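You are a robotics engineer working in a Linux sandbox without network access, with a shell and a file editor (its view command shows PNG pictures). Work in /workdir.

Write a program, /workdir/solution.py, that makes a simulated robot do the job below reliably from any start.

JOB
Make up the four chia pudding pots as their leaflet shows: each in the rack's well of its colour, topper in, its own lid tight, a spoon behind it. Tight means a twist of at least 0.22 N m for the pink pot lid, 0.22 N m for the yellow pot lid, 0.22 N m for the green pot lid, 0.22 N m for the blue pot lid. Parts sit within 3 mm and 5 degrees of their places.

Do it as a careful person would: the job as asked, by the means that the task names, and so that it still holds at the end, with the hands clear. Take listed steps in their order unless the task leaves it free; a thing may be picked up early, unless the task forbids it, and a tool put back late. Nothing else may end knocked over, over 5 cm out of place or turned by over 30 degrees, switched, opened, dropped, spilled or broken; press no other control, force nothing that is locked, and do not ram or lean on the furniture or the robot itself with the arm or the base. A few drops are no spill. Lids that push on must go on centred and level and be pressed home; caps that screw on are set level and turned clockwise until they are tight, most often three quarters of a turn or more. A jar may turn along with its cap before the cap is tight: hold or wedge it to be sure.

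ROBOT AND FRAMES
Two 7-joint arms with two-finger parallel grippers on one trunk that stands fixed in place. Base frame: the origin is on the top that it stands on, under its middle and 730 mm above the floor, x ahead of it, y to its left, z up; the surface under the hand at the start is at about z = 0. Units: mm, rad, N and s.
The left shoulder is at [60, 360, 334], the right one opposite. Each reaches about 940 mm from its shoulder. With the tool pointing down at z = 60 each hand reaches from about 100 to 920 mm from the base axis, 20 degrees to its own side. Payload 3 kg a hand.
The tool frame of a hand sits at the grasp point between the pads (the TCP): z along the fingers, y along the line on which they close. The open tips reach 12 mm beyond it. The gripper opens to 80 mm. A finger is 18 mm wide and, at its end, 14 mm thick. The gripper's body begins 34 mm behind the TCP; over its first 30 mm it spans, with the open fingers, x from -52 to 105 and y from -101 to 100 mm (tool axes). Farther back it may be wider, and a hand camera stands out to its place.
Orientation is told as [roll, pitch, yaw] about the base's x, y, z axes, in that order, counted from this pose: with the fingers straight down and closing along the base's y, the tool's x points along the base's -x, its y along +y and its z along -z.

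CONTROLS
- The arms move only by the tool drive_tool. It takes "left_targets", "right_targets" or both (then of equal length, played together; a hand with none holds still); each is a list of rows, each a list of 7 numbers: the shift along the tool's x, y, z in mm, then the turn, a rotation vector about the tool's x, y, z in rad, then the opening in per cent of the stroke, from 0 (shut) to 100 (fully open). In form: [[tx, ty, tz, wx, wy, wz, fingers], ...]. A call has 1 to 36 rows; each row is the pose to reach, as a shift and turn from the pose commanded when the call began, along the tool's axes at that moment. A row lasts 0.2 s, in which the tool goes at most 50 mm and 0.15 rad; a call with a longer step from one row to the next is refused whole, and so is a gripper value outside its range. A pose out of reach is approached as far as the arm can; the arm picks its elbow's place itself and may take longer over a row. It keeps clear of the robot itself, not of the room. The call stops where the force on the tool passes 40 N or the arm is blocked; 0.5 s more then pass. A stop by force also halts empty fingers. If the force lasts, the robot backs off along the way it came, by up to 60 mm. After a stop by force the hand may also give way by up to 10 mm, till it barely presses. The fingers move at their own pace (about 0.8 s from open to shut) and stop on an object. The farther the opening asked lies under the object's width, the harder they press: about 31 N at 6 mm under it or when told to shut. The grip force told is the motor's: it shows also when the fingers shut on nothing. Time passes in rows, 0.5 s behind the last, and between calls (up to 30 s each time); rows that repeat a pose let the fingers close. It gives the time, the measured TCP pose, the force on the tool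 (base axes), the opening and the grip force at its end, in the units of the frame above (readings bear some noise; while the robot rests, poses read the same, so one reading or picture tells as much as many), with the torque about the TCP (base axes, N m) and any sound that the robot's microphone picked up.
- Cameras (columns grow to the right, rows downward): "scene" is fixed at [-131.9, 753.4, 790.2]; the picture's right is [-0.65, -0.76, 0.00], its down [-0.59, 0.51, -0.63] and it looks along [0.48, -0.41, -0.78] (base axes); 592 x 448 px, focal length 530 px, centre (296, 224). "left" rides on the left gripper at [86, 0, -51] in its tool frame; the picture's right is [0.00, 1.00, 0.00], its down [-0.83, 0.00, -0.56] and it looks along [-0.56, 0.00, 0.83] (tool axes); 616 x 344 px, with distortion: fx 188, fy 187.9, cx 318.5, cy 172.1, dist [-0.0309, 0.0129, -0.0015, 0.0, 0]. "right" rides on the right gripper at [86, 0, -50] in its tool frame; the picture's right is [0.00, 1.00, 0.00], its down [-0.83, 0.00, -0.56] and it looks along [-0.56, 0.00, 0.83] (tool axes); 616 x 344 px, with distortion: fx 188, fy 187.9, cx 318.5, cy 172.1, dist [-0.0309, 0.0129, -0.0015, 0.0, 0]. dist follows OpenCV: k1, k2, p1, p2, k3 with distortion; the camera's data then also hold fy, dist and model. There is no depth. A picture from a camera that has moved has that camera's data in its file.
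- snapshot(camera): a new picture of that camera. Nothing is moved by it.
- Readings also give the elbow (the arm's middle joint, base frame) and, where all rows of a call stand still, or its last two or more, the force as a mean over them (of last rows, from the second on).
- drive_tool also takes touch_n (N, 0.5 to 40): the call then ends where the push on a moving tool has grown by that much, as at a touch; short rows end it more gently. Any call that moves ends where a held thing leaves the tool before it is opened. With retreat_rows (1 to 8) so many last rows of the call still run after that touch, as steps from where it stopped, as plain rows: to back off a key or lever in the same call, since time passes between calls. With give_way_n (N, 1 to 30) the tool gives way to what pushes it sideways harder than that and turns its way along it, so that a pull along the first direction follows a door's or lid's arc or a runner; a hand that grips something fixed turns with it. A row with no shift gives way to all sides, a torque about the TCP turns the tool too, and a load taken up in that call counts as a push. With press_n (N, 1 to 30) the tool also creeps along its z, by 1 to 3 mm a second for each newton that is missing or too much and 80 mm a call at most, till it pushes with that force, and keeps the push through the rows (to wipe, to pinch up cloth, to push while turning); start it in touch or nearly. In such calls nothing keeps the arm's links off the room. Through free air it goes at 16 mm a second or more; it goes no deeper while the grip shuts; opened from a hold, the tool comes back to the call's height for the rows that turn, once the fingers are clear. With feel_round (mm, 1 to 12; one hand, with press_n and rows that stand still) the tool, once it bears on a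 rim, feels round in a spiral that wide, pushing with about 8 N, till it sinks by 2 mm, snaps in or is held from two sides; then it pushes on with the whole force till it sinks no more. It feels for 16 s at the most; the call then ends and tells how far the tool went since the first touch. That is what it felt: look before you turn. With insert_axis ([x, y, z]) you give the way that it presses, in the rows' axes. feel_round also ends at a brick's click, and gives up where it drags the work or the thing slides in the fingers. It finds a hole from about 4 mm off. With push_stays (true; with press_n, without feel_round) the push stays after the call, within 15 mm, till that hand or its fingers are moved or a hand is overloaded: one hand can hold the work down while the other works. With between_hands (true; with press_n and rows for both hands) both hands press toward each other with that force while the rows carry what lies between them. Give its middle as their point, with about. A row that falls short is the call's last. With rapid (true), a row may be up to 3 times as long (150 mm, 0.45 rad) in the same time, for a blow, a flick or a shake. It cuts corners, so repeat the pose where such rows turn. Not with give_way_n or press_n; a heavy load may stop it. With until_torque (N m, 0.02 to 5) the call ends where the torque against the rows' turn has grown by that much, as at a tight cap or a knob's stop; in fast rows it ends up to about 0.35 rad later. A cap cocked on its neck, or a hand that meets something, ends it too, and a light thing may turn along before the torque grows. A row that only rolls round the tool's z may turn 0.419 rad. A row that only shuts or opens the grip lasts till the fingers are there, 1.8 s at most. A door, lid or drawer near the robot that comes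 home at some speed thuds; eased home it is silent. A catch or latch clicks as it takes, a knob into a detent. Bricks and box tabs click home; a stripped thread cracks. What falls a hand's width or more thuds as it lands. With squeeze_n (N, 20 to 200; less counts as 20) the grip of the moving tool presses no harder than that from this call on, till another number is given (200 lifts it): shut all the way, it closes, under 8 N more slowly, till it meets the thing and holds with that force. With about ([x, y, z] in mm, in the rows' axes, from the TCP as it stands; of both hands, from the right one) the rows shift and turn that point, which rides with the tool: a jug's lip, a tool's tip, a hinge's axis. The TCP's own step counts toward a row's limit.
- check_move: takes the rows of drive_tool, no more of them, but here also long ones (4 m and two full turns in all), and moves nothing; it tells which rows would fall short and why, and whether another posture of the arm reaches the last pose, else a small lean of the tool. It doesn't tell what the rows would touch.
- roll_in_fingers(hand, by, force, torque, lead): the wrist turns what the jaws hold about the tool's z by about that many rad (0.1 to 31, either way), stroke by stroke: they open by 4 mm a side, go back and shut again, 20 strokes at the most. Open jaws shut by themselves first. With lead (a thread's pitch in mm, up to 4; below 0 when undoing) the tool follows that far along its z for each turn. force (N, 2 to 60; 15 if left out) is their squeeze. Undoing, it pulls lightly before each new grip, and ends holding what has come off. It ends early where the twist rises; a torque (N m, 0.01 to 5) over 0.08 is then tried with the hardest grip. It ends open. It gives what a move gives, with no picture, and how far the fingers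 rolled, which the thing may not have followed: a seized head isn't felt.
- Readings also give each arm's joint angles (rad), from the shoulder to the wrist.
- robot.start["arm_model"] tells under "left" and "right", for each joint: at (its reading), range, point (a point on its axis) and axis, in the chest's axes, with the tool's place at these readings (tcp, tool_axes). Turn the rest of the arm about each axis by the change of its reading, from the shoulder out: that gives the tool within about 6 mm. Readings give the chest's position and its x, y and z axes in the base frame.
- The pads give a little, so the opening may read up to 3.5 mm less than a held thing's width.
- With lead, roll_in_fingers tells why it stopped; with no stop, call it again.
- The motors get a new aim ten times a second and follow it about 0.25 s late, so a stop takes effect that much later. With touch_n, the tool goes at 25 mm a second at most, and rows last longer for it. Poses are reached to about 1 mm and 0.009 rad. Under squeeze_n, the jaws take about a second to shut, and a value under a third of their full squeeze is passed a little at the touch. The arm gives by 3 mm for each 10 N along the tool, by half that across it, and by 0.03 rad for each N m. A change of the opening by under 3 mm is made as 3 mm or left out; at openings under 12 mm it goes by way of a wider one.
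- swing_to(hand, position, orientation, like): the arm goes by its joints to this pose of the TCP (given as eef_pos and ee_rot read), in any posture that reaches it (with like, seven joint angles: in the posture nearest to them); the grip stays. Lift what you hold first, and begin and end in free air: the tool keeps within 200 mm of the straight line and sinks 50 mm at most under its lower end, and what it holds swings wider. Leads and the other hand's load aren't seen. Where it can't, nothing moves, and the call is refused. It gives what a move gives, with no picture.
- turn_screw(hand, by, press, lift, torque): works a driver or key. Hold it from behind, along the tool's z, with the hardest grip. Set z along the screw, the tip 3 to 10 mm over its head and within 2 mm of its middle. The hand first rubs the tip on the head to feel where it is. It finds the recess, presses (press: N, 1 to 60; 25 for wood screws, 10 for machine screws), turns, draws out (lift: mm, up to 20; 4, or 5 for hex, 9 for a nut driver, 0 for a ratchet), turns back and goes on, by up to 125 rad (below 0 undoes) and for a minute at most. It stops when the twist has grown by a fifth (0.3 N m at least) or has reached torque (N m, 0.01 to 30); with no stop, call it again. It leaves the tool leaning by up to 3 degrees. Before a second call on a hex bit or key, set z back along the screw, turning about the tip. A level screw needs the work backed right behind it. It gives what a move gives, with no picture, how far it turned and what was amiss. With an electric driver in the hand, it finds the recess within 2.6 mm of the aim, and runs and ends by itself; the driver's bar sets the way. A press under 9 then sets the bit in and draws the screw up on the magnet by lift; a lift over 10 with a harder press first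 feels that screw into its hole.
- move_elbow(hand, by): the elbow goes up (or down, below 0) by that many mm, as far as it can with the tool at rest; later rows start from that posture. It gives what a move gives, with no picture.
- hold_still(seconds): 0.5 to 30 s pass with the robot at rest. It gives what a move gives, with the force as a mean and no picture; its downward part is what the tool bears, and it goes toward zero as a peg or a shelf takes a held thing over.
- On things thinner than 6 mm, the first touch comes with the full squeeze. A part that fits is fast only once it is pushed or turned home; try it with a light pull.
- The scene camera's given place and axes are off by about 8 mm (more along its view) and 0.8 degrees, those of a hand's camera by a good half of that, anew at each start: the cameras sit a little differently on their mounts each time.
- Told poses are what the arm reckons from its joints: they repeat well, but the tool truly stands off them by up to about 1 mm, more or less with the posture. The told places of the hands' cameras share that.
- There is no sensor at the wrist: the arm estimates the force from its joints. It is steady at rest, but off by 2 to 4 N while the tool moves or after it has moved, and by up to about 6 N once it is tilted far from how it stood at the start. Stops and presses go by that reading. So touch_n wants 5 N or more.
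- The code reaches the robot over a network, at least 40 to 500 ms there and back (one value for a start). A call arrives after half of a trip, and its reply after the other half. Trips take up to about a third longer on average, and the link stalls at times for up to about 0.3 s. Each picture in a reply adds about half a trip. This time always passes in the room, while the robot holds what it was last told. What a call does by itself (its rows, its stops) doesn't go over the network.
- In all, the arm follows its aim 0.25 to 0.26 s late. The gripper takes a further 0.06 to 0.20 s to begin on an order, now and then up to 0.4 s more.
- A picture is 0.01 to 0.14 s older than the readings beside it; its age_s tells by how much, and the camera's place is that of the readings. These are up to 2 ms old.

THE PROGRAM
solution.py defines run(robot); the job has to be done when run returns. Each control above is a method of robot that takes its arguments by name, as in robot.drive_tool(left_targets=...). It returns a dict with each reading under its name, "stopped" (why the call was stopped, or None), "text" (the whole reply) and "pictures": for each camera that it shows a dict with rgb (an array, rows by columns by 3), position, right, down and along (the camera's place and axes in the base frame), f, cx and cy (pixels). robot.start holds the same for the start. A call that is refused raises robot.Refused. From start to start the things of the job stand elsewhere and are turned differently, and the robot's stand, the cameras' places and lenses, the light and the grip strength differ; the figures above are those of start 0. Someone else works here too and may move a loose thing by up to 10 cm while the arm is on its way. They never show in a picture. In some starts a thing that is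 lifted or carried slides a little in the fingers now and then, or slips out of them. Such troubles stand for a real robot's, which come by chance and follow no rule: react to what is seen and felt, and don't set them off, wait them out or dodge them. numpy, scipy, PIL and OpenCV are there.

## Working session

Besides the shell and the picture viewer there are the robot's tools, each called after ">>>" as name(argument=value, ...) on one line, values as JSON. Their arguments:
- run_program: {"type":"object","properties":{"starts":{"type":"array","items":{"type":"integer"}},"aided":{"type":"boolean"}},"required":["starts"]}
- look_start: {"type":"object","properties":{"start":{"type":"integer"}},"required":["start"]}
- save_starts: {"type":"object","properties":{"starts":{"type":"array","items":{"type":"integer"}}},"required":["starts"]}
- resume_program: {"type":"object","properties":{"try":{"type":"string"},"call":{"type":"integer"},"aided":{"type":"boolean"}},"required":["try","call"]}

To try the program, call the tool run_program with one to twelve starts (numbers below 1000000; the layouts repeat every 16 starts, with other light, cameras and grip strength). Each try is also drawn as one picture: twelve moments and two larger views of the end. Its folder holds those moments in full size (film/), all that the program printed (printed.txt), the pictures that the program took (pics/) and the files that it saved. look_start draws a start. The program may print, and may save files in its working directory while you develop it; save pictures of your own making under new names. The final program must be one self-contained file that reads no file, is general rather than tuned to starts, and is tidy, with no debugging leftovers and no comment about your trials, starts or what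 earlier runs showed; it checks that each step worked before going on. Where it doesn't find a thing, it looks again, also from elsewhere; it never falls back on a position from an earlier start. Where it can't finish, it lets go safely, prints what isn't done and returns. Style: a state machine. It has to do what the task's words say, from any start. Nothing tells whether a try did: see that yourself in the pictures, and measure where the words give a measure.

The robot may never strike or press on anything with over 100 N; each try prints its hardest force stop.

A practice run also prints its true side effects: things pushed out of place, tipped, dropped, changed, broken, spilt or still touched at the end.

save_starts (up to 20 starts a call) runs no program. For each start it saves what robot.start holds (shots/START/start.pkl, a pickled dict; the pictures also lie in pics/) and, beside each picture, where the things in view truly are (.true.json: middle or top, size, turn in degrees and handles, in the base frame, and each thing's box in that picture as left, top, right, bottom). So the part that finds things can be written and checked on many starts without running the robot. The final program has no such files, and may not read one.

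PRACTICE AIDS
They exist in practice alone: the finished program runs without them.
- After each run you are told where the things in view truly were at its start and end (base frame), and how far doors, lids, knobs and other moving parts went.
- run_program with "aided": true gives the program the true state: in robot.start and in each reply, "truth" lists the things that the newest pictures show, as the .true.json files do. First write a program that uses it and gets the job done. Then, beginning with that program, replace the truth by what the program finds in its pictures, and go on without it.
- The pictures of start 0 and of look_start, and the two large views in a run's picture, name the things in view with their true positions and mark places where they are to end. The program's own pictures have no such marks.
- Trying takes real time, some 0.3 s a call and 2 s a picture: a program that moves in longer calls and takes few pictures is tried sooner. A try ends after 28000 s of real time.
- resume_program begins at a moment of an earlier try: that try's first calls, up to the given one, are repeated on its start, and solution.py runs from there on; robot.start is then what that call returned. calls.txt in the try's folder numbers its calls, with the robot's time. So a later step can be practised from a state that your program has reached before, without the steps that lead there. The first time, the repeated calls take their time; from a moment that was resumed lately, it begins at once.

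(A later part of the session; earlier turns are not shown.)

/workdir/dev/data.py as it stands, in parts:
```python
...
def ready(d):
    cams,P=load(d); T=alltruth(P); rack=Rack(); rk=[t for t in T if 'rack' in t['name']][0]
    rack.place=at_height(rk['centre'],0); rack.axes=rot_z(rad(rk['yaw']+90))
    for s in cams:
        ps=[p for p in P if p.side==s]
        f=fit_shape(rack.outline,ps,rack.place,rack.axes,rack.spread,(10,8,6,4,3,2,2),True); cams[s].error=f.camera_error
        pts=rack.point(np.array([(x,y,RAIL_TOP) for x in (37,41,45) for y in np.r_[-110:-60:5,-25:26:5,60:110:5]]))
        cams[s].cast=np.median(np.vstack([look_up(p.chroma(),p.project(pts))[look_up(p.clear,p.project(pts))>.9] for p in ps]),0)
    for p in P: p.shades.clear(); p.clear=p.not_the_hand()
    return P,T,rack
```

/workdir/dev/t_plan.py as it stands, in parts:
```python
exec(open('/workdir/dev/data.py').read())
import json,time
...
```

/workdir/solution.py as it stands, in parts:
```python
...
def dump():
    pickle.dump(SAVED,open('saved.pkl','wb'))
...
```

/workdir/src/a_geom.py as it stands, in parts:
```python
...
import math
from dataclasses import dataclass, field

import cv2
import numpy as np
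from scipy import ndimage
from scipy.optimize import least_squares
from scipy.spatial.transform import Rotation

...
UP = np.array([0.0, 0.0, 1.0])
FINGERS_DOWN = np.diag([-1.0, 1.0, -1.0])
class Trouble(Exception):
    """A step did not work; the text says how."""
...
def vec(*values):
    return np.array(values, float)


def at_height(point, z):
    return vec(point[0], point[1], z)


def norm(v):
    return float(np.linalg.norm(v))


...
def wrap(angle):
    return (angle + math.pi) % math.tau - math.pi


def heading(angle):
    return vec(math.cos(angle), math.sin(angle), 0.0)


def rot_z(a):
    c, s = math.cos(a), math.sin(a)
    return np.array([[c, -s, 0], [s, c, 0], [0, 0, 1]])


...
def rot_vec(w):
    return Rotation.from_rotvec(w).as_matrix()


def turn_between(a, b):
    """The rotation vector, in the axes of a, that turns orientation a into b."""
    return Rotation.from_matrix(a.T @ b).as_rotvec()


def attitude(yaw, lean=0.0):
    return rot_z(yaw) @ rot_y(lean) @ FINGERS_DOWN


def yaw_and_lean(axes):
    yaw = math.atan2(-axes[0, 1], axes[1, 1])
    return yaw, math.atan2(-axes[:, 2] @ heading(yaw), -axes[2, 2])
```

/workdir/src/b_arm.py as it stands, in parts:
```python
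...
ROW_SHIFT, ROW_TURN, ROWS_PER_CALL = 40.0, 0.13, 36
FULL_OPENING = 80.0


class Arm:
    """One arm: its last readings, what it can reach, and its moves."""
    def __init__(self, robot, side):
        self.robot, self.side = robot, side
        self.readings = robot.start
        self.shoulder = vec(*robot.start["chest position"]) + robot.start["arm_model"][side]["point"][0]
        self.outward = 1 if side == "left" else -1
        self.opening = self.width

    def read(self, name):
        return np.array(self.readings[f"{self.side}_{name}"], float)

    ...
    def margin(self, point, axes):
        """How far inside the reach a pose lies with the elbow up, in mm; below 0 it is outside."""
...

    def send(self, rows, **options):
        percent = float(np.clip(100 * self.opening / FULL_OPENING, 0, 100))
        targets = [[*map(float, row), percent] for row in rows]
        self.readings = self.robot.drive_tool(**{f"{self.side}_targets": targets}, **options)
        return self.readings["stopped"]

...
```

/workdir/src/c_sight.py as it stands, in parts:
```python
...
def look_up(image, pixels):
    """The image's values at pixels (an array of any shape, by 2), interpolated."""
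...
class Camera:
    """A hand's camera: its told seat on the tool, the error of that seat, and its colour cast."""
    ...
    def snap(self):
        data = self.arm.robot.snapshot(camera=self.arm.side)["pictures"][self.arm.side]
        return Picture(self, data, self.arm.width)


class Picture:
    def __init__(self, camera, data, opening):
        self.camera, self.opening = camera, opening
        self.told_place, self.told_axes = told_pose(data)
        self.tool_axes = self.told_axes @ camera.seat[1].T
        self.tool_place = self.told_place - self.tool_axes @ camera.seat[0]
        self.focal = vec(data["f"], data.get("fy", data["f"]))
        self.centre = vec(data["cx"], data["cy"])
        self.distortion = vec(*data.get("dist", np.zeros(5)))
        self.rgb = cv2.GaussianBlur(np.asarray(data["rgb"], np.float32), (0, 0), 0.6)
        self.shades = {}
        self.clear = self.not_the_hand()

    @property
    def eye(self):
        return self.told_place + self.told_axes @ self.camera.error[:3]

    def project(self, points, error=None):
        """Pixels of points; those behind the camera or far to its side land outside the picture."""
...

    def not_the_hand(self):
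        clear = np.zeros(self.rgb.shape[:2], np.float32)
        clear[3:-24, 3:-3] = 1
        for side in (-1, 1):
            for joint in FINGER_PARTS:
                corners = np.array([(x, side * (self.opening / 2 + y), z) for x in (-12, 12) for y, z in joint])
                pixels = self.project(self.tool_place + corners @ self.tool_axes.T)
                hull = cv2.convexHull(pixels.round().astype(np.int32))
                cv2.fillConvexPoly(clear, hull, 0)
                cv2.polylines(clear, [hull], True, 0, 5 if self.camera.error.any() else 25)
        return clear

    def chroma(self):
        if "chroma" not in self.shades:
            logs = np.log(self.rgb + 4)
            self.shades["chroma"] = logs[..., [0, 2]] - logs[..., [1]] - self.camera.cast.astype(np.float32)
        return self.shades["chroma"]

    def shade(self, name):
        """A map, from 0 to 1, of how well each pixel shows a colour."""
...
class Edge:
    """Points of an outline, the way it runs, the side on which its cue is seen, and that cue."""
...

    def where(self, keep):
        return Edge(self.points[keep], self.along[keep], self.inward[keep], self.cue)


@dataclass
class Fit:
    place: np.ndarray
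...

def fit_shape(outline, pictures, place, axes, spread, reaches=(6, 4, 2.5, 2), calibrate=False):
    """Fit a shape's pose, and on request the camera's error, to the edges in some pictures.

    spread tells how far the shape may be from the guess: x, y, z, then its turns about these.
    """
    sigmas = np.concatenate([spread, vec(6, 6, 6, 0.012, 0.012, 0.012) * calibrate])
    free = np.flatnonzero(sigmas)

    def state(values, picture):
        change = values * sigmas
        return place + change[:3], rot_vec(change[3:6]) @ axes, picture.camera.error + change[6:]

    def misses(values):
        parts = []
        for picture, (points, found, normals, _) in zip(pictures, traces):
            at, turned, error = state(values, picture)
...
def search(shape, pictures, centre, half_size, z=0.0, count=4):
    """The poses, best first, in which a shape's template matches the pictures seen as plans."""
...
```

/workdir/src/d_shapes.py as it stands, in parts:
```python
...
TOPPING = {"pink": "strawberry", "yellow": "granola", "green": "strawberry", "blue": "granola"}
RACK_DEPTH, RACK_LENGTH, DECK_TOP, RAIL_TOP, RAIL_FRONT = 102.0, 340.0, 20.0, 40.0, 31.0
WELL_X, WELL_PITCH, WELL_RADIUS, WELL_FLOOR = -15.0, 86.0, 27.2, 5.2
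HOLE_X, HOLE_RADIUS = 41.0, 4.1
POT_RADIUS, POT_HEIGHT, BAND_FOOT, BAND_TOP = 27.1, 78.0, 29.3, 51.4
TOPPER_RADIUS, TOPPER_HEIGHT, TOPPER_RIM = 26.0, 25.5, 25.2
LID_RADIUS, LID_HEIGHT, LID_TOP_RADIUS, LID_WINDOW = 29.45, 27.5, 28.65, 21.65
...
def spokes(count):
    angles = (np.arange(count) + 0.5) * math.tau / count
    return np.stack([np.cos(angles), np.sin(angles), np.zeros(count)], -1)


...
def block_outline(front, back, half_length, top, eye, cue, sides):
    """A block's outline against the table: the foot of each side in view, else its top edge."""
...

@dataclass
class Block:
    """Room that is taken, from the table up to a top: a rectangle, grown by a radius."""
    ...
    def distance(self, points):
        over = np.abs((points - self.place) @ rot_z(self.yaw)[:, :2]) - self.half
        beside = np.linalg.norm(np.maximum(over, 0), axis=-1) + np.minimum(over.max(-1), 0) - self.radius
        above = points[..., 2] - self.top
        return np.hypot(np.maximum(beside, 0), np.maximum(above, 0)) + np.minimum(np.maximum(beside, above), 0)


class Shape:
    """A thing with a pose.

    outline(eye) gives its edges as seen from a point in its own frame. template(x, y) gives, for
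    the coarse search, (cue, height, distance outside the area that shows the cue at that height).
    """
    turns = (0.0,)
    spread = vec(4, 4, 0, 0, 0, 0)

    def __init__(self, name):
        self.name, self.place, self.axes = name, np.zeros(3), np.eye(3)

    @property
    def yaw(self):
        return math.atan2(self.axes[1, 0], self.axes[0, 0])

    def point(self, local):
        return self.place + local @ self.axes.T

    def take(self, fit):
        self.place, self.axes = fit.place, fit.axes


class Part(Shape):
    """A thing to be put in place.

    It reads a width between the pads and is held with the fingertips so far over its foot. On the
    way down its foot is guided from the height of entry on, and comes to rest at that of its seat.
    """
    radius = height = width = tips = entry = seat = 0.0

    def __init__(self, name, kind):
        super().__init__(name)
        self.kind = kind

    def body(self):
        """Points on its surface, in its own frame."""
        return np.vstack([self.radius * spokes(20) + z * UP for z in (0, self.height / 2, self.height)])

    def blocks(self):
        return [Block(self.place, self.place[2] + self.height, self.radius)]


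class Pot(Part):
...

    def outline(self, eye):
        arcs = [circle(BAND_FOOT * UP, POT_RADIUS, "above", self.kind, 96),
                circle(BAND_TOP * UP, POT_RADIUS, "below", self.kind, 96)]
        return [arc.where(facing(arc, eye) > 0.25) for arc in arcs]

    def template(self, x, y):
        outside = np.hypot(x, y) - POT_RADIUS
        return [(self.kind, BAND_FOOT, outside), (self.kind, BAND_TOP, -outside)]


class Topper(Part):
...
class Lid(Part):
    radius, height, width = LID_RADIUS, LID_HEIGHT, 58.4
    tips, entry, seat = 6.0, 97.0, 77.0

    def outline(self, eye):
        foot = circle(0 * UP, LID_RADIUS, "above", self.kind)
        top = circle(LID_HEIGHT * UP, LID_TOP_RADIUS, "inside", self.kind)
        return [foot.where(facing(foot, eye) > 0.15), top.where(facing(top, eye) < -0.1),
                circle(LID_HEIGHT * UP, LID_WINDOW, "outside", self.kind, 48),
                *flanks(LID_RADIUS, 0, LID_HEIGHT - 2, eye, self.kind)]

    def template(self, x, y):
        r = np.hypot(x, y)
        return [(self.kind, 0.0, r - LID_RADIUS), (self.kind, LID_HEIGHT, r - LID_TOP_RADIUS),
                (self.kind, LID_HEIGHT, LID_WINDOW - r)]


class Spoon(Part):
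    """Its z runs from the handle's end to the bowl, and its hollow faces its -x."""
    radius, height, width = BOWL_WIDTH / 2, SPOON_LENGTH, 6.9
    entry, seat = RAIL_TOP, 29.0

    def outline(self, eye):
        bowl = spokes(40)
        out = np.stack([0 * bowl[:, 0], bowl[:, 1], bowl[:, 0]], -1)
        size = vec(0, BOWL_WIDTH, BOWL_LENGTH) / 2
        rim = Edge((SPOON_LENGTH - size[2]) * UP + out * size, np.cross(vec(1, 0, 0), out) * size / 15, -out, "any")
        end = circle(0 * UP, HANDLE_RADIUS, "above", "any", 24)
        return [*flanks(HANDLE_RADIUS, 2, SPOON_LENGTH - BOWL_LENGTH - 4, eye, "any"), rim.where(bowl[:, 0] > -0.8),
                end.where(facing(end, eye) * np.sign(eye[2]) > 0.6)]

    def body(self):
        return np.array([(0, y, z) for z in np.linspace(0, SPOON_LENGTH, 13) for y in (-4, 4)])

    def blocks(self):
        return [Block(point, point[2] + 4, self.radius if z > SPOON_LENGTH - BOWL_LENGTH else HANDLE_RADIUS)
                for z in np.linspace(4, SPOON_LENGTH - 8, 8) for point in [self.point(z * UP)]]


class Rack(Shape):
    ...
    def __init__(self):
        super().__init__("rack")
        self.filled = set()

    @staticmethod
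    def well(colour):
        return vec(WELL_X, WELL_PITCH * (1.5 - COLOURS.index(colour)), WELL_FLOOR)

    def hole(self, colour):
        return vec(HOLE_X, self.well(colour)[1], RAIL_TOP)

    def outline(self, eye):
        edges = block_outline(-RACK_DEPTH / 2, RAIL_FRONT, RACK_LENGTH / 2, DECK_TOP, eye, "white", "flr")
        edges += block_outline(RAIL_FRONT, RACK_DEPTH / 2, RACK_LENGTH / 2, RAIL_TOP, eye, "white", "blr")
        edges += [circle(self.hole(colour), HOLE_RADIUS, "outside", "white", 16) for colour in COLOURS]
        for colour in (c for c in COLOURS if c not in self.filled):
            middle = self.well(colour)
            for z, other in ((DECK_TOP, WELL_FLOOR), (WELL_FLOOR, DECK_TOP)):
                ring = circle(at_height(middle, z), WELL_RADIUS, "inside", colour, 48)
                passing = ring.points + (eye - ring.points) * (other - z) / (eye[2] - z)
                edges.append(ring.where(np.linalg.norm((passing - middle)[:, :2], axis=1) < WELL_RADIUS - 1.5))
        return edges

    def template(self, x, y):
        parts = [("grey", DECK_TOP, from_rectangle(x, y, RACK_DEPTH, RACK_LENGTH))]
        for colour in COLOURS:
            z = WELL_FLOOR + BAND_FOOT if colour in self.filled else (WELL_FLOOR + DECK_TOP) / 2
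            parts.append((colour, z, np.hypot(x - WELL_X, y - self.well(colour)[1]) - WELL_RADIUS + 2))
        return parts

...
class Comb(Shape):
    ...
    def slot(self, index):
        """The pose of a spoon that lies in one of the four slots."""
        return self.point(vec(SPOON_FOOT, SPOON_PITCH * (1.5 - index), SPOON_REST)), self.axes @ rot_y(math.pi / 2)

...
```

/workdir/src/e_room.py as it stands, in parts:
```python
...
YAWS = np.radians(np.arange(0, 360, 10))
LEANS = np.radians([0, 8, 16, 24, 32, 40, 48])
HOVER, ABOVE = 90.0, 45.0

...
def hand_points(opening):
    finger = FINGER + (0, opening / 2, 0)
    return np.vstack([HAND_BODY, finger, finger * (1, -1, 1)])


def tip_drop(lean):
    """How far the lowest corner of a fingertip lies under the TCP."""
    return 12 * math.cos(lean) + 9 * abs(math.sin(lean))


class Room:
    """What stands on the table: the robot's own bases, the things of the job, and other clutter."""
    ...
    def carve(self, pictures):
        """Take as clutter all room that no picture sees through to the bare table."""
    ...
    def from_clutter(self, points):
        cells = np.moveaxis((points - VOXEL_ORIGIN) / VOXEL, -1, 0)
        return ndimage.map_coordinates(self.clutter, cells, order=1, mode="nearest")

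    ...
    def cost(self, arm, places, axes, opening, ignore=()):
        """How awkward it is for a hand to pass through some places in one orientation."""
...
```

```bash
cd /workdir; python3 - <<'EOF'
s=open('src/a_geom.py').read()
s=s.replace("from dataclasses import dataclass, field\n","from dataclasses import dataclass\nfrom enum import Enum, auto\n").replace("from scipy.optimize import least_squares\n","")
open('src/a_geom.py','w').write(s)

s=open('src/b_arm.py').read()
a=s.index("    def send(self")
s=s[:a]+'''    def within_reach(self, point, axes):
        """The point, moved along its radius toward the middle of the reach as far as needed."""
        step = heading(self.bearing(point)) * math.copysign(6, 500 - self.radius(point))
        tries = [point + k * step for k in range(40)]
        return next((moved for moved in tries if self.margin(moved, axes) > 4), point)

    def arc(self, point, yaw, lean, height):
        """Poses that lead up to a height, round the shoulder, and down to a point."""
        place = self.place
        yaw0, lean0 = yaw_and_lean(self.axes)
        roll = self.outward * self.read("joint angles")[6]
        swivel0 = roll + wrap(yaw0 - self.bearing(place) - roll)
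        start = vec(self.bearing(place), self.radius(place), max(height, place[2]), swivel0, lean0)
        end = vec(self.bearing(point), self.radius(point), max(height, point[2]), self.swivel(point, yaw), lean)
        level = []
        for bearing, radius, z, swivel, tilt in np.linspace(start, end, 41):
            axes = attitude(bearing + swivel, tilt)
            level.append((self.within_reach(at_height(self.shoulder + radius * heading(bearing), z), axes), axes))
        across = level[:1]
        for pose, following in zip(level[1:], level[2:] + [None]):
            if following is None or len(straight(across[-1], following)) > 1:
                across += straight(across[-1], pose)
        return straight((place, self.axes), level[0]), across[1:], straight(level[-1], (point, attitude(yaw, lean)))

    def rows(self, poses):
        place, axes = self.place, self.axes
        percent = float(np.clip(100 * self.opening / FULL_OPENING, 0, 100))
        rows = [[*map(float, axes.T @ (p - place)), *map(float, turn_between(axes, a)), percent] for p, a in poses]
        return {f"{self.side}_targets": rows}

    def can_follow(self, poses):
        some = poses[::-math.ceil(len(poses) / ROWS_PER_CALL)][::-1]
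        return "fall short" not in self.robot.check_move(**self.rows(some))["text"]

    def send(self, poses, **options):
        self.readings = self.robot.drive_tool(**self.rows(poses), **options)
        return self.readings["stopped"]

    def follow(self, poses, **options):
        """Go through (point, axes) poses. Gives the reason if the arm was stopped on the way."""
        left = poses + poses[-1:]
        while left:
            left = straight((self.place, self.axes), left[0]) + left[1:]
            stopped = self.send(left[:ROWS_PER_CALL], **options)
            if stopped:
                return stopped
            left = left[ROWS_PER_CALL:]
        return None

    def move(self, poses):
        stopped = self.follow(poses)
        if stopped:
            raise Trouble(f"the {self.side} arm was stopped on its way ({stopped})")

    def move_to(self, point, axes=None):
        self.move([(point, self.axes if axes is None else axes)])

    def settle_at(self, point, axes):
        for _ in range(3):
            self.move_to(point, axes)
            if norm((self.place - point)[:2]) < 0.35 and norm(turn_between(self.axes, axes)) < 0.008:
                break

    def feel_to(self, point, axes, touch=TOUCH):
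        """Go gently toward a point. Tells whether something was met on the way."""
        return bool(self.follow(straight((self.place, self.axes), (point, axes), 4.5), touch_n=touch))

    def stay(self, rows, **options):
        return self.send([(self.place, self.axes)] * rows, **options)

    def downward(self):
        return [float(value) for value in self.axes.T @ -UP]

    def ease_off(self, push):
        """Take back the way by which the arm has given under a downward push."""
        self.move_to(self.place + push / STIFFNESS * UP)

    def set_opening(self, opening):
        self.opening = opening
        self.stay(2)


'''
s=s.replace('''FULL_OPENING = 80.0

''','''FULL_OPENING, TOUCH, STIFFNESS = 80.0, 7.0, 2.6

# A finger in two parts, as corners (outward from the pad's face, along the tool's z).
FINGER_PARTS = (((0, 13), (15, 13), (0, -10), (15, -10)), ((3, -8), (16, -6), (28, -21), (28, -37), (12, -37)))


def straight(start, end, shift=ROW_SHIFT):
    """The poses, a row apart, that lead from one (point, axes) pose to another."""
    (p0, a0), (p1, a1) = start, end
    w = turn_between(a0, a1)
    n = max(1, math.ceil(norm(p1 - p0) / shift), math.ceil(norm(w) / ROW_TURN))
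    return [(p0 + (p1 - p0) * k / n, a0 @ rot_vec(w * k / n)) for k in range(1, n + 1)]

''')
s=s.replace("        self.opening = self.width\n","        self.opening = self.width\n        self.camera = Camera(self)\n")
open('src/b_arm.py','w').write(s)

s=open('src/c_sight.py').read()
s=s.lstrip('\n')
s=s.replace('''    def not_the_hand(self):
        clear = np.zeros(self.rgb.shape[:2], np.float32)
        clear[3:-24, 3:-3] = 1
        for side in (-1, 1):
            for joint in FINGER_PARTS:
                corners = np.array([(x, side * (self.opening / 2 + y), z) for x in (-12, 12) for y, z in joint])
                pixels = self.project(self.tool_place + corners @ self.tool_axes.T)
                hull = cv2.convexHull(pixels.round().astype(np.int32))
                cv2.fillConvexPoly(clear, hull, 0)
                cv2.polylines(clear, [hull], True, 0, 5 if self.camera.error.any() else 25)
        return clear
''','''    def hide(self, points):
        """Leave out of account the part of the picture that a convex body covers."""
        hull = cv2.convexHull(self.project(points).round().astype(np.int32))
        cv2.fillConvexPoly(self.clear, hull, 0)
        cv2.polylines(self.clear, [hull], True, 0, 5 if self.camera.error.any() else 25)

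    def renew(self):
        """Begin afresh with the camera as it is now known, leaving out only the hand."""
        self.shades = {}
        self.clear = np.zeros(self.rgb.shape[:2], np.float32)
        self.clear[3:-24, 3:-3] = 1
        for side in (-1, 1):
            for joint in FINGER_PARTS:
                corners = np.array([(x, side * (self.opening / 2 + y), z) for x in (-12, 12) for y, z in joint])
                self.hide(self.tool_place + corners @ self.tool_axes.T)

    def sample(self, image, points):
        """An image's values at those of some points that are in view."""
        pixels = self.project(points)
        return look_up(image, pixels)[look_up(self.clear, pixels) > 0.9]
''')
s=s.replace('''        self.shades = {}
        self.clear = self.not_the_hand()
''','''        self.renew()
''')
s=s.replace('''    def where(self, keep):
        return Edge(self.points[keep], self.along[keep], self.inward[keep], self.cue)
''','''    def where(self, keep):
        return Edge(self.points[keep], self.along[keep], self.inward[keep], self.cue)

    def moved(self, shift):
        return Edge(self.points + shift, self.along, self.inward, self.cue)
''')
s=s.replace('''    @property
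    def yaw(self):
        return math.atan2(self.axes[1, 0], self.axes[0, 0])

    @property
    def tilt''','''    def holds(self, support, count=20):
        return self.support >= support and self.count >= count

    @property
    def tilt''')
s=s.replace("reaches=(6, 4, 2.5, 2), calibrate=False):","reaches=(6, 4, 2.5, 2), yaw=0.0, calibrate=False):")
s=s.replace("spread tells how far the shape may be from the guess: x, y, z, then its turns about these.","spread tells how far the shape may be from the guess, in the base's axes turned by yaw: along\n    x, y and z, then in its turns about these.")
s=s.replace("return place + change[:3], rot_vec(change[3:6]) @ axes,","return place + frame @ change[:3], rot_vec(frame @ change[3:6]) @ axes,")
s=s.replace("    free = np.flatnonzero(sigmas)\n","    free, frame = np.flatnonzero(sigmas), rot_z(yaw)\n")
open('src/c_sight.py','w').write(s)

s=open('src/d_shapes.py').read()
s=s.replace('''        self.filled = set()
''','''        self.contents = {colour: [] for colour in COLOURS}
''').replace("for colour in (c for c in COLOURS if c not in self.filled):","for colour in (c for c in COLOURS if not self.contents[c]):").replace("if colour in self.filled else","if self.contents[colour] else")
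s=s.replace('''    def outline(self, eye):
        edges = block_outline(-RACK''','''    def seat(self, part, colour):
        """Where a part's foot comes to rest, in the rack's frame."""
        return at_height(self.hole(colour) if isinstance(part, Spoon) else self.well(colour), part.seat)

    def take(self, fit):
        inside = [(part, self.axes.T @ (part.place - self.place), self.axes.T @ part.axes)
                  for parts in self.contents.values() for part in parts]
        self.place, self.axes = at_height(fit.place, 0), fit.axes
        for part, place, axes in inside:
            part.place, part.axes = self.point(place), self.axes @ axes

    def outline_round(self, focus, radius):
        """The outline function of a part of the rack only."""
        def outline(eye):
            return [edge.where(np.linalg.norm((edge.points - focus)[:, :2], axis=1) < radius)
                    for edge in self.outline(eye)]
        return outline

    def outline(self, eye):
        edges = block_outline(-RACK''')
s=s.replace('''< WELL_RADIUS - 1.5))
        return edges''','''< WELL_RADIUS - 1.5))
        for colour, parts in self.contents.items():
            for part in parts[:2 if len(parts) == 2 else 1]:
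                seat = self.seat(part, colour)
                edges += [edge.moved(seat) for edge in part.outline(eye - seat)]
        return edges''')
s=s.replace('''    def template(self, x, y):
        return [("light"''','''    def matches(self, pictures, place):
        points = place + np.vstack([radius * spokes(12) for radius in (5, 10)]) + TOPPING_TOP * UP
        red, brown = (np.concatenate([p.sample(p.shade(cue), points) for p in pictures]) for cue in ("red", "brown"))
        return len(red) > 0 and (red if self.kind == "strawberry" else brown).mean() > 0.5

    def template(self, x, y):
        return [("light"''')
s=s.replace("TOPPER_RADIUS, TOPPER_HEIGHT, TOPPER_RIM = 26.0, 25.5, 25.2","TOPPER_RADIUS, TOPPER_HEIGHT, TOPPER_RIM, TOPPING_TOP = 26.0, 25.5, 25.2, 18.0")
s=s.replace('''        self.place, self.axes = fit.place, fit.axes

''','''        self.place, self.axes = fit.place, fit.axes

    def matches(self, pictures, place):
        """Whether what has this shape's outline at a place is also of its kind."""
        return True

''',1)
open('src/d_shapes.py','w').write(s)

s=open('src/e_room.py').read()
s=s.replace("HOVER, ABOVE = 90.0, 45.0","HEIGHTS = (130, 160, 190, 220, 250, 280)\nLIFT, HOVER, ABOVE = 30.0, 65.0, 45.0\nSPOON_LEAN, SPOON_GRIP = rad(36), 57.5")
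a=s.index("@dataclass\nclass Grip")
s=s[:a].rstrip('\n')+'''

    def route(self, arm, point, yaw, lean, load=None):
        """Poses that bring a hand, and points that it carries, over all that stands in the way."""
        body = hand_points(arm.opening)[::2]
        if load is not None:
            body = np.vstack([body, load.points()])
        ignore = [] if load is None else [load.part]
        for height in HEIGHTS:
            up, across, down = arm.arc(point, yaw, lean, height)
            clouds = [place + body @ axes.T for place, axes in across]
            things = [block for block in self.blocks(ignore) if block.top < HEIGHTS[-1]]
            if all(self.from_clutter(cloud).min() > 12 and min(b.distance(cloud).min() for b in things) > 20
                   for cloud in clouds):
                break
        return up + across + down


@dataclass
class Load:
    """A part in a hand, and its pose in the tool's axes."""
    part: Part
    place: np.ndarray
    axes: np.ndarray

    @classmethod
    def of(cls, part, tool_place, tool_axes):
        return cls(part, tool_axes.T @ (part.place - tool_place), tool_axes.T @ part.axes)

    @property
    def lean(self):
        """The hand's lean at which the part is upright."""
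        return math.atan2(self.axes[0, 2], -self.axes[2, 2])

    def points(self):
        return self.place + self.part.body() @ self.axes.T

    def tool_pose(self, foot, yaw):
        axes = attitude(yaw, self.lean)
        return foot - axes @ self.place, axes


@dataclass
class Grip:
    """A way to take a part."""
    cost: float
    arm: Arm
    part: Part
    yaw: float
    lean: float

    @property
    def axes(self):
        return attitude(self.yaw, self.lean)

    @property
    def opening(self):
        return min(self.part.width + 19, FULL_OPENING)

    def places(self):
        """The TCP's places on the way in: where it hovers, over the part, and round it."""
        if isinstance(self.part, Spoon):
            point = self.part.point(SPOON_GRIP * UP) + 1.2 * UP
        else:
            point = self.part.place + (self.part.tips + tip_drop(self.lean)) * UP
        return [point + LIFT * UP - HOVER * self.axes[:, 2], point + LIFT * UP, point]


def seat_yaws(room, arm, load, colour):
    """The costs of the yaws at which a load can be lowered to its seat in the rack, least first."""
    part, options = load.part, []
    seat = room.rack.point(room.rack.seat(part, colour))
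    ignore = [part] + ([] if isinstance(part, Spoon) else room.rack.contents[colour])
    for yaw in YAWS:
        point, axes = load.tool_pose(seat, yaw)
        places = [point + up * UP for up in (0, 20, part.entry - part.seat + ABOVE)]
        options.append((room.cost(arm, places, axes, part.width + 12, ignore) + abs(arm.swivel(point, yaw)), yaw))
    return sorted(option for option in options if option[0] < math.inf)


def grips_for(room, arms, part, colour):
    """The grips by which a part can be taken and then put in its place, best first."""
    leans, yaws, ignore, grips = LEANS, YAWS, [part], []
    if isinstance(part, Spoon):
        leans, yaws, ignore = [SPOON_LEAN], [math.atan2(part.axes[1, 2], part.axes[0, 2])], [part, room.comb]
    for lean, arm in ((lean, arm) for lean in leans for arm in arms):
        if len(grips) > 3 and 20 * lean > grips[3].cost:
            break
        takes = [Grip(20 * lean, arm, part, yaw, lean) for yaw in yaws]
        for grip in takes:
            grip.cost += room.cost(arm, grip.places(), grip.axes, grip.opening, ignore)
            grip.cost += abs(arm.swivel(part.place, grip.yaw))
        takes = sorted((grip for grip in takes if grip.cost < math.inf), key=lambda grip: grip.cost)[:12:3]
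        seats = takes and seat_yaws(room, arm, Load.of(part, takes[0].places()[-1], takes[0].axes), colour)
        for grip in takes if seats else []:
            grip.cost += seats[0][0]
            grips.append(grip)
        grips.sort(key=lambda grip: grip.cost)
    return grips


'''
open('src/e_room.py','w').write(s)
EOF
cat > src/f_job.py <<'EOF'
# ---------------------------------------------------------------------------------------------
# Looking about
# ---------------------------------------------------------------------------------------------

LOOKING_DOWN = rad(34)
SURVEY_VIEWS = (("right", 390, -130), ("right", 390, 130), ("left", 390, 520), ("left", 390, 260))
SPARE_VIEWS = (("left", 500, 390), ("left", 330, 680), ("right", 500, 0), ("right", 450, -330))
TABLE_MIDDLE, TABLE_HALF = vec(330, 170), vec(320, 620)
FOUND, STILL_THERE = 0.42, 0.4


class Crew:
    """The two arms in the room: one works while the other is parked, and both look for things."""

    def __init__(self, robot):
        self.arms = {side: Arm(robot, side) for side in ("right", "left")}
        self.room = Room(self.arms.values())
        self.parked = set()
        self.load = None

    def park(self, arm):
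        if arm not in self.parked:
            bearing = arm.outward * rad(60)
            arm.move(sum(arm.arc(at_height(arm.shoulder + 320 * heading(bearing), 400), bearing, 0, 330), []))
            self.parked.add(arm)

    def make_way_for(self, arm):
        for other in self.arms.values():
            if other is not arm:
                self.park(other)

    def go(self, arm, point, yaw, lean):
        self.make_way_for(arm)
        self.parked.discard(arm)
        arm.move(self.room.route(arm, point, yaw, lean, self.load))

    def view_from(self, side, x, y):
        arm = self.arms[side]
        self.go(arm, vec(x, y, 340), 0, LOOKING_DOWN)
        return arm.camera.snap()

    def views_of(self, place, height=270.0):
        """Two pictures of the table round a place, from either side of it."""
        arm = min(self.arms.values(), key=lambda a: abs(a.radius(place) - 400) + 150 * (a in self.parked))
        yaw, pictures = arm.bearing(place), []
        arm.opening = FULL_OPENING
        for side in (-1, 1):
            point = at_height(place + rot_z(yaw) @ vec(70, 60 * side, 0), height)
            self.go(arm, arm.within_reach(point, attitude(yaw, LOOKING_DOWN)), yaw, LOOKING_DOWN)
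            pictures.append(arm.camera.snap())
        return pictures

    def calibrate(self, arm, pictures):
        """Learn a camera's error and colour cast from the rack, seen from three sides."""
        rack, camera = self.room.rack, arm.camera
        for swivel in np.radians([-90, 0, 90]) - arm.outward * rad(25):
            options = []
            for along, lean in ((along, rad(lean)) for along in range(-130, 131, 20) for lean in (10, 20, 30)):
                point = rack.point(vec(20, along, 180))
                yaw = arm.bearing(point) + swivel
                merit = min(arm.margin(point, attitude(yaw, lean)), 25) - 0.1 * abs(along) - 6 * lean
                options.append((merit, tuple(point), yaw, lean))
            _, point, yaw, lean = max(options)
            self.go(arm, vec(*point), yaw, lean)
            pictures.append(camera.snap())
        own = [picture for picture in pictures if picture.camera is camera]
        fit = fit_shape(rack.outline, own, rack.place, rack.axes, rack.spread, (10, 8, 6, 4, 3, 2, 2), calibrate=True)
        if not fit.holds(0.5):
            raise Trouble(f"the {arm.side} camera does not show the rack where it was found")
        camera.error = fit.camera_error
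        rack.take(fit)
        rail = rack.point(np.array([(HOLE_X, y + dy, RAIL_TOP) for y in (-86, 0, 86) for dy in range(-25, 26, 2)]))
        camera.cast += np.median(np.vstack([picture.sample(picture.chroma(), rail) for picture in own]), 0)
        for picture in own:
            picture.renew()

    def find(self, shape, pictures, centre=TABLE_MIDDLE, half_size=TABLE_HALF, least=FOUND):
        """Look for a thing that stands on the table, and take its pose. Tells whether it was found."""
        others = self.room.blocks([shape]) if isinstance(shape, Part) else []
        fits = []
        for place, axes in search(shape, pictures, centre, half_size, count=10 if others else 2):
            if all(block.distance(place + UP) > shape.radius - 8 for block in others if block.top > 1):
                fits.append(fit_shape(shape.outline, pictures, place, axes, shape.spread, (6, 4, 2.5, 2)))
        fits = [fit for fit in fits if fit.holds(least, 40) and shape.matches(pictures, fit.place)]
        if fits:
            shape.take(max(fits, key=lambda fit: fit.support * fit.count ** 0.25))
        return bool(fits)

    def confirm(self, shape, pictures):
        """Refine a thing's pose. Tells whether it still is about where it was."""
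        fit = fit_shape(shape.outline, pictures, shape.place, shape.axes, shape.spread, (8, 5, 3, 2))
        there = fit.holds(STILL_THERE) and shape.matches(pictures, fit.place)
        if there:
            shape.take(fit)
        return there

    def find_again(self, shape, last_seen):
        """Look for a thing round the place where it was last, then all over the table."""
        if self.find(shape, self.views_of(last_seen), last_seen, vec(180, 180)):
            return
        pictures = []
        for views in (SURVEY_VIEWS, SPARE_VIEWS):
            pictures += [self.view_from(*view) for view in views]
            if self.find(shape, pictures):
                return
        raise Trouble(f"the {shape.name} is nowhere to be seen")

    def lay_spoons(self):
        for spoon in self.room.parts:
            if isinstance(spoon, Spoon) and spoon.slot is not None:
                spoon.place, spoon.axes = self.room.comb.slot(spoon.slot)

    def survey(self):
        room = self.room
        pictures = [self.view_from(*view) for view in SURVEY_VIEWS]
        spare = list(SPARE_VIEWS)
        while not any(self.find(room.rack, [picture], least=0.45) for picture in pictures[::-1]):
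            if not spare:
                raise Trouble("the rack is nowhere to be seen")
            pictures.append(self.view_from(*spare.pop(0)))
        for side in ("left", "right"):
            self.calibrate(self.arms[side], pictures)
        wanted = [room.comb, *(Lid(f"{colour} lid", colour) for colour in COLOURS),
                  *(Pot(f"{colour} pot", colour) for colour in COLOURS),
                  *(Topper(f"{TOPPING[colour]} topper", TOPPING[colour]) for colour in COLOURS)]
        room.parts = []
        while True:
            for shape in list(wanted):
                if self.find(shape, pictures):
                    wanted.remove(shape)
                    room.parts += [shape] if isinstance(shape, Part) else [Spoon(slot) for slot in range(4)]
                    self.lay_spoons()
            if not wanted or not spare:
                break
            pictures += [self.view_from(*spare.pop(0)) for _ in spare[:2]]
        room.carve(pictures)


# ---------------------------------------------------------------------------------------------
# The job
# ---------------------------------------------------------------------------------------------

class State(Enum):
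    SURVEY = auto()
    CHOOSE = auto()
    FETCH = auto()
    INSERT = auto()
    TIGHTEN = auto()
    TURN = auto()
    RECOVER = auto()
    FINISH = auto()
    END = auto()


@dataclass
class Step:
    """One thing to do for the pot of one colour. Stages are taken in the leaflet's order."""
    stage: int
    state: State
    shape: type
    colour: str
    text: str
    done: bool = False
    tries: int = 0


RECIPE = ((0, State.FETCH, Pot, "{} pot in its well"), (1, State.FETCH, Topper, "topper in the {} pot"),
          (2, State.FETCH, Lid, "{} lid on"), (2, State.TIGHTEN, Lid, "{} lid tight"),
          (3, State.FETCH, Spoon, "spoon behind the {} pot"), (3, State.TURN, Spoon, "spoon facing the {} pot"))
MOST_TRIES = 5
SEATING_PUSH = 10.0
PECKS = ((0, 0), (1.4, 0), (-1.4, 0), (2.8, 0), (-2.8, 0), (0.7, 1.3), (-0.7, -1.3), (-0.7, 1.3), (0.7, -1.3),
         (4.2, 0), (-4.2, 0))


class Job(Crew):
    def __init__(self, robot):
        super().__init__(robot)
        self.refused = robot.Refused
        self.steps = [Step(stage, state, shape, colour, text.format(colour))
                      for colour in COLOURS for stage, state, shape, text in RECIPE]
        self.step = self.grip = None
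        self.surveys = 0

    def run(self):
        states = {State.SURVEY: self.look_round, State.CHOOSE: self.choose, State.FETCH: self.fetch,
                  State.INSERT: self.insert, State.TIGHTEN: self.tighten, State.TURN: self.turn,
                  State.RECOVER: self.recover, State.FINISH: self.finish}
        state = State.SURVEY
        while state is not State.END:
            try:
                state = states[state]()
            except (Trouble, self.refused) as trouble:
                print(f"{self.step.text if self.step else 'Looking round'}: {trouble}")
                after = {State.SURVEY: State.SURVEY, State.RECOVER: State.FINISH, State.FINISH: State.END}
                state = after.get(state, State.RECOVER)

    def look_round(self):
        self.surveys += 1
        if self.surveys > 3:
            return State.FINISH
        self.survey()
        return State.CHOOSE

    def choose(self):
        """Take up the earliest open step; a pot whose step has been given up is left as it is."""
        upcoming = [next((s for s in self.steps if s.colour == colour and not s.done), None) for colour in COLOURS]
        upcoming = [step for step in upcoming if step and step.tries < MOST_TRIES]
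        if not upcoming:
            return State.FINISH
        self.step = min(upcoming, key=lambda step: (step.stage, step.tries, step.state is State.FETCH))
        self.step.tries += 1
        return self.step.state

    # -- Taking a part ------------------------------------------------------------------------

    def loose_parts(self):
        inside = sum(self.room.rack.contents.values(), [])
        return [part for part in self.room.parts if part not in inside]

    def plan_grip(self):
        step = self.step
        parts = [part for part in self.loose_parts() if isinstance(part, step.shape)
                 and part.kind in (step.colour, TOPPING[step.colour], "spoon")]
        grips = [grip for part in parts for grip in grips_for(self.room, self.arms.values(), part, step.colour)]
        for grip in sorted(grips, key=lambda g: g.cost + 2 * (g.arm in self.parked))[:10]:
            hover, *rest = grip.places()
            self.make_way_for(grip.arm)
            way = self.room.route(grip.arm, hover, grip.yaw, grip.lean)
            if grip.arm.can_follow(way + [(place, grip.axes) for place in rest]):
                return grip
        raise Trouble("no hand can take it" if parts else "the part has not been found")

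    def fetch(self):
        grip = self.grip = self.plan_grip()
        arm, part = grip.arm, grip.part
        arm.opening = FULL_OPENING
        self.go(arm, grip.places()[0], grip.yaw, grip.lean)
        picture = arm.camera.snap()
        shape = self.room.comb if isinstance(part, Spoon) else part
        if not self.confirm(shape, [picture]):
            self.find_again(shape, shape.place)
            self.lay_spoons()
            return State.CHOOSE
        self.lay_spoons()
        if isinstance(part, Spoon):
            if not self.confirm(part, [picture]):
                self.room.parts.remove(part)
                raise Trouble("the spoon is not in its slot")
            grip.yaw = math.atan2(part.axes[1, 2], part.axes[0, 2])
        hover, over, around = grip.places()
        arm.opening = grip.opening
        arm.settle_at(over, grip.axes)
        if arm.feel_to(around, grip.axes) and arm.place[2] > around[2] + 2:
            raise Trouble(f"the fingers met something beside the {part.name}")
        arm.set_opening(0)
        if abs(arm.width - part.width) > 3:
            raise Trouble(f"the fingers closed to {arm.width:.0f} mm instead of on the {part.name}")
        self.load = Load.of(part, arm.place, arm.axes)
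        arm.move([(over, grip.axes), (hover, grip.axes)])
        self.check_load()
        return State.INSERT

    def holding(self):
        return self.load is not None and abs(self.grip.arm.width - self.load.part.width) < 4

    def check_load(self):
        if not self.holding():
            raise Trouble(f"the {self.load.part.name} has left the fingers")

    # -- Putting it in place ------------------------------------------------------------------

    def measure_load(self, picture):
        """See how the part lies in the fingers by now."""
        load = self.load
        place, axes = picture.tool_place + picture.tool_axes @ load.place, picture.tool_axes @ load.axes
        yaw, _ = yaw_and_lean(picture.tool_axes)
        fits = []
        for sunk in (0, 4, 8, 12):
            fits.append(fit_shape(load.part.outline, [picture], place - sunk * UP, axes, load.part.play, (8, 5, 3, 2), yaw))
            if fits[-1].holds(0.7):
                break
        fit = max(fits, key=lambda f: f.count)
        if fit.holds(0.3):
            load.place = picture.tool_axes.T @ (fit.place - picture.tool_place)
            load.axes = picture.tool_axes.T @ fit.axes
        picture.hide(picture.tool_place + load.points() @ picture.tool_axes.T)

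    def measure_seat(self, picture, seat):
        """Where a point of the rack is, by the edges round it; None if the rack is not there."""
        rack = self.room.rack
        whole = fit_shape(rack.outline, [picture], rack.place, rack.axes, vec(4, 4, 1, 0, 0, 0.01), (8, 5, 3, 2))
        if not whole.holds(0.25, 40):
            return None
        rack.take(whole)
        near = fit_shape(rack.outline_round(seat, 100), [picture], whole.place, whole.axes, vec(1, 1, 1, 0, 0, 0), (2, 2))
        return near.place + near.axes @ seat

    def aim(self):
        """Bring the load over its seat and look. Gives the seat's place and the hand's yaw."""
        arm, load, rack, colour = self.grip.arm, self.load, self.room.rack, self.step.colour
        seat = rack.seat(load.part, colour)
        for _ in range(4):
            options = seat_yaws(self.room, arm, load, colour)
            if not options:
                raise Trouble(f"the hand cannot bring the {load.part.name} to its place")
            yaw, lean = options[0][1], load.lean
            point, _ = load.tool_pose(at_height(rack.point(seat), load.part.entry + ABOVE), yaw)
            self.go(arm, point, yaw, lean)
            self.check_load()
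            picture = arm.camera.snap()
            self.measure_load(picture)
            foot = self.measure_seat(picture, seat)
            if foot is None:
                if not self.find(rack, [picture], rack.place, vec(120, 120), 0.25):
                    raise Trouble("the rack is not where it was")
            elif norm((load.tool_pose(foot, yaw)[0] - point)[:2]) < 8 and abs(load.lean - lean) < rad(4):
                return foot, yaw
        raise Trouble(f"the {load.part.name} does not keep still in the fingers")

    def short_of(self, foot):
        arm = self.grip.arm
        return (arm.place + arm.axes @ self.load.place - foot)[2]

    def lower_round_part(self, foot, yaw):
        arm, part = self.grip.arm, self.load.part
        point, axes = self.load.tool_pose(foot, yaw)
        arm.settle_at(point + (part.entry - part.seat + 5) * UP, axes)
        arm.feel_to(point - 4 * UP, axes)
        for _ in range(3):
            self.check_load()
            if self.short_of(foot) < part.tolerance:
                return True
            arm.stay(2, press_n=SEATING_PUSH, feel_round=3, insert_axis=arm.downward())
            arm.ease_off(SEATING_PUSH - 2)
        return self.short_of(foot) < part.tolerance

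    def lower_spoon(self, foot, yaw):
        arm, part = self.grip.arm, self.load.part
        for ahead, aside in PECKS:
            point, axes = self.load.tool_pose(foot + rot_z(yaw) @ vec(ahead, aside, 0), yaw)
            arm.settle_at(point + (part.entry - part.seat + 4) * UP, axes)
            arm.feel_to(point, axes, 5)
            self.check_load()
            if self.short_of(foot) < part.tolerance:
                return True
            arm.move_to(arm.place + 4 * UP)
        return False

    def insert(self):
        arm, part, rack = self.grip.arm, self.load.part, self.room.rack
        lower = self.lower_spoon if isinstance(part, Spoon) else self.lower_round_part
        for _ in range(3):
            if lower(*self.aim()):
                break
            arm.move_to(arm.place + ABOVE * UP)
        else:
            raise Trouble(f"the {part.name} does not go in")
        part.place, part.axes = rack.point(rack.seat(part, self.step.colour)), np.eye(3)
        if isinstance(part, Spoon):
            part.stand(at_height(part.place, Pot.seat), arm.axes @ self.load.axes)
        rack.contents[self.step.colour].append(part)
        self.let_go()
        self.step.done = True
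        return State.CHOOSE

    def let_go(self):
        arm, part = self.grip.arm, self.load.part
        self.load = None
        arm.set_opening(part.width + (27 if isinstance(part, Spoon) else 12))
        away = arm.place - 45 * arm.axes[:, 2] if isinstance(part, Spoon) else arm.place + 20 * UP
        arm.move([(away, arm.axes), (away + 45 * UP, arm.axes)])

    # -- Turning a part in its place ------------------------------------------------------------

    def tighten(self):
        self.step.done = True
        return State.CHOOSE

    def turn(self):
        self.step.done = True
        return State.CHOOSE

    # -- When something has gone wrong, and the end ---------------------------------------------

    def recover(self):
        return State.FINISH

    def finish(self):
        left = [step.text for step in self.steps if not step.done]
        print("Not done: " + "; ".join(left) if left else "All four pots are made up.")
        for arm in self.arms.values():
            self.park(arm)
        return State.END


def run(robot):
    Job(robot).run()
EOF
python3 - <<'EOF'
s=open('/workdir/src/d_shapes.py').read()
s=s.replace('''    turns = (0.0,)
''','''    turns, radius = (0.0,), 0.0
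''')
s=s.replace('''    radius = height = width = tips = entry = seat = 0.0
''','''    height = width = tips = entry = seat = 0.0
    tolerance = 2.5
    play = vec(3, 1.5, 3, 0, 0.04, 0)
''')
s=s.replace('''    tips, entry, seat = 6.0, 97.0, 77.0
''','''    tips, entry, seat, tolerance = 6.0, 97.0, 77.0, 4.0
''')
s=s.replace('''    entry, seat = RAIL_TOP, 29.0
''','''    entry, seat, tolerance = RAIL_TOP, 29.0, 4.0
    spread, play = vec(2, 2, 0, 0, 0, 0), vec(0.2, 1.5, 2, 0.02, 0, 0)

    def __init__(self, slot):
        super().__init__("spoon", "spoon")
        self.slot = slot

    def stand(self, foot, axes):
        self.slot, self.place, self.axes = None, foot, rot_z(math.atan2(axes[1, 0], axes[0, 0]))
''')
open('/workdir/src/d_shapes.py','w').write(s)
s=open('/workdir/dev/data.py').read()
s=s.replace("for p in P: p.shades.clear(); p.clear=p.not_the_hand()","for p in P: p.renew()").replace("True); cams[s].error","calibrate=True); cams[s].error")
open('/workdir/dev/data.py','w').write(s)
EOF
cat > exp/trace.py <<'EOF'

# ---- development only ----
import pickle, time, traceback
np.set_printoptions(precision=1, suppress=True)
SAVED=[]; LOG=open('log.txt','w'); NCALL=[0]; JOB=[None]
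def log(*a): print(*a,file=LOG,flush=True)
class Spy:
    def __init__(s,r): s.r=r; s.start=r.start; s.Refused=r.Refused
    def __getattr__(s,n):
        def f(**k):
            NCALL[0]+=1
            out=getattr(s.r,n)(**k)
            if n=='snapshot':
                a=JOB[0].arms[k['camera']]
                SAVED.append(dict(tag=str(JOB[0].step.text if JOB[0].step else 'survey'),side=a.side,pic=out['pictures'][a.side],place=a.place,axes=a.axes,width=a.width,truth=out.get('truth'),error=a.camera.error.copy(),cast=a.camera.cast.copy(),call=NCALL[0]))
                log('#%d pic %d'%(NCALL[0],len(SAVED)-1))
            elif n=='check_move':
                if 'short' in out['text']: log('#%d check'%NCALL[0],out['text'][:250])
            else:
                side='left' if 'left_targets' in k or k.get('hand')=='left' else 'right'; rows=k.get(side+'_targets',[])
                g=lambda x:np.array(out[side+'_'+x],float); ax=Rotation.from_euler('xyz',g('ee_rot')).as_matrix()@FINGERS_DOWN
                o=''.join(' %s=%s'%(x,k[x]) for x in k if 'targets' not in x and x!='insert_axis')
                log('#%d %s%d t%.0f'%(NCALL[0],side[0],len(rows),out['clock']),g('eef_pos'),np.degrees(yaw_and_lean(ax)),'F',g('ft_force'),'Mz %.2f w%.1f'%(g('moment')[2],g('grip_width'))+o,*(['STOP',out['stopped'][:200]] if out['stopped'] else []),*(['SOUND',out[x]] for x in out if 'sound' in x or 'heard' in x))
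                if 'feel_round' in k: log('    ',[ (x,out[x]) for x in out if 'feel' in x or 'felt' in x])
            return out
        return f
_fit=fit_shape; FITS=[]
def fit_shape(outline,pictures,place,axes,*a,**k):
    f=_fit(outline,pictures,place,axes,*a,**k)
    n=getattr(getattr(outline,'__self__',None),'name','near')
    if len(pictures)<=2 or f.support>.35: log('   fit',n,f.place,'d',f.place-place,'tilt %.1f sup %.2f n %d'%(math.degrees(f.tilt),f.support,f.count))
    if len(pictures)==1: FITS.append((len(SAVED)-1,n,f.place,f.axes,f.support))
    return f
def _wrap(cls,name,show=None):
    old=getattr(cls,name)
    def new(self,*a,**k):
        if not show: log('==',name,self.step.text if self.step else '')
        r=old(self,*a,**k)
        if show: log('  ',name,show(self,r))
        return r
    setattr(cls,name,new)
for n in ('fetch','insert','tighten','turn','recover','finish'): _wrap(Job,n)
_wrap(Job,'plan_grip',lambda s,g:'%s %s cost %.0f yaw %.0f lean %.0f'%(g.arm.side,g.part.place,g.cost,math.degrees(g.yaw),math.degrees(g.lean)))
_wrap(Job,'measure_load',lambda s,r:'%s lean %.1f'%(s.load.place,math.degrees(s.load.lean)))
_wrap(Job,'short_of',lambda s,r:'%.1f'%r)
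_wrap(Job,'aim',lambda s,r:'%s'%r[0])
def run(robot):
    JOB[0]=job=Job(Spy(robot))
    try: (globals().get('experiment') or Job.run)(job)
    except Exception: log(traceback.format_exc()); print(traceback.format_exc()[-600:])
    finally:
        pickle.dump(SAVED,open('saved.pkl','wb')); pickle.dump(FITS,open('fits.pkl','wb'))
        pickle.dump(dict(rack=(job.room.rack.place,job.room.rack.axes),clutter=job.room.clutter.astype(np.float16),cams={s:(a.camera.error,a.camera.cast) for s,a in job.arms.items()}),open('world.pkl','wb'))
EOF
./build.sh exp/trace.py; wc -l solution.py; python3 -m pyflakes solution.py 2>&1 | head
```

```text
1463 solution.py
python3.13: No module named pyflakes
```

>>> run_program(starts=[1001])

```text
start 1001: the program ran to its end; ended at 299 s after 94 calls; force stops 0; side effects: cp pot3 is still touched; picture: runs/017_start1001/film.png
truly, at the start (base frame, mm): white pot rack middle [323.0, 350.0, 20.0], turned -90.0 degrees; pink pudding pot middle [393.0, 56.0, 39.0], turned -93.0 degrees; strawberry topper middle [95.0, 103.0, 13.0], turned -115.0 degrees; bamboo spoon middle [467.0, 411.0, 20.0], turned 90.0 degrees; yellow pudding pot middle [473.0, 572.0, 39.0], turned -122.0 degrees; granola topper middle [161.0, 510.0, 13.0], turned -113.0 degrees; bamboo spoon middle [467.0, 365.0, 20.0], turned 90.0 degrees; green pudding pot middle [327.0, 662.0, 39.0], turned -92.0 degrees; strawberry topper middle [321.0, 572.0, 13.0], turned -73.0 degrees; bamboo spoon middle [467.0, 319.0, 20.0], turned 90.0 degrees; blue pudding pot middle [492.0, 148.0, 39.0], turned -75.0 degrees; granola topper middle [332.0, 136.0, 13.0], turned -86.0 degrees; bamboo spoon middle [467.0, 273.0, 20.0], turned 90.0 degrees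; pink pot lid middle [176.0, 628.0, 14.0], turned 97.0 degrees; yellow pot lid middle [184.0, 216.0, 14.0], turned -72.0 degrees; green pot lid middle [555.0, 43.0, 14.0], turned -69.0 degrees
truly, at the end (base frame, mm): white pot rack middle [323.0, 350.0, 20.0], turned -90.0 degrees; pink pudding pot middle [393.0, 56.0, 39.0], turned -93.0 degrees; strawberry topper middle [95.0, 103.0, 13.0], turned -115.0 degrees; bamboo spoon middle [467.0, 411.0, 20.0], turned 90.0 degrees; yellow pudding pot middle [473.0, 572.0, 39.0], turned -122.0 degrees; granola topper middle [161.0, 510.0, 13.0], turned -113.0 degrees; bamboo spoon middle [467.0, 365.0, 20.0], turned 90.0 degrees; green pudding pot middle [327.0, 662.0, 39.0], turned -92.0 degrees; strawberry topper middle [321.0, 572.0, 13.0], turned -73.0 degrees; bamboo spoon middle [467.0, 319.0, 20.0], turned 90.0 degrees; blue pudding pot middle [219.0, -635.0, 377.0], turned 174.0 degrees; granola topper middle [332.0, 136.0, 13.0], turned -86.0 degrees; bamboo spoon middle [467.0, 273.0, 20.0], turned 90.0 degrees; pink pot lid middle [176.0, 628.0, 14.0], turned 97.0 degrees; yellow pot lid middle [184.0, 216.0, 14.0], turned -72.0 degrees; green pot lid middle [555.0, 43.0, 14.0], turned -69.0 degrees
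blue pot in its well: row 2 steps farther than a row can; nothing moved
Not done: pink pot in its well; topper in the pink pot; pink lid on; pink lid tight; spoon behind the pink pot; spoon facing the pink pot; yellow pot in its well; topper in the yellow pot; yellow lid on; yellow lid tight; spoon behind the yellow pot; spoon facing the yellow pot; green pot in its well; topper in the green pot; green lid on; green lid tight; spoon behind the green pot; spoon facing the green pot; blue pot in its well; topper in the blue pot; blue lid on; blue lid tight; spoon behind the blue pot; spoon facing the blue pot
```

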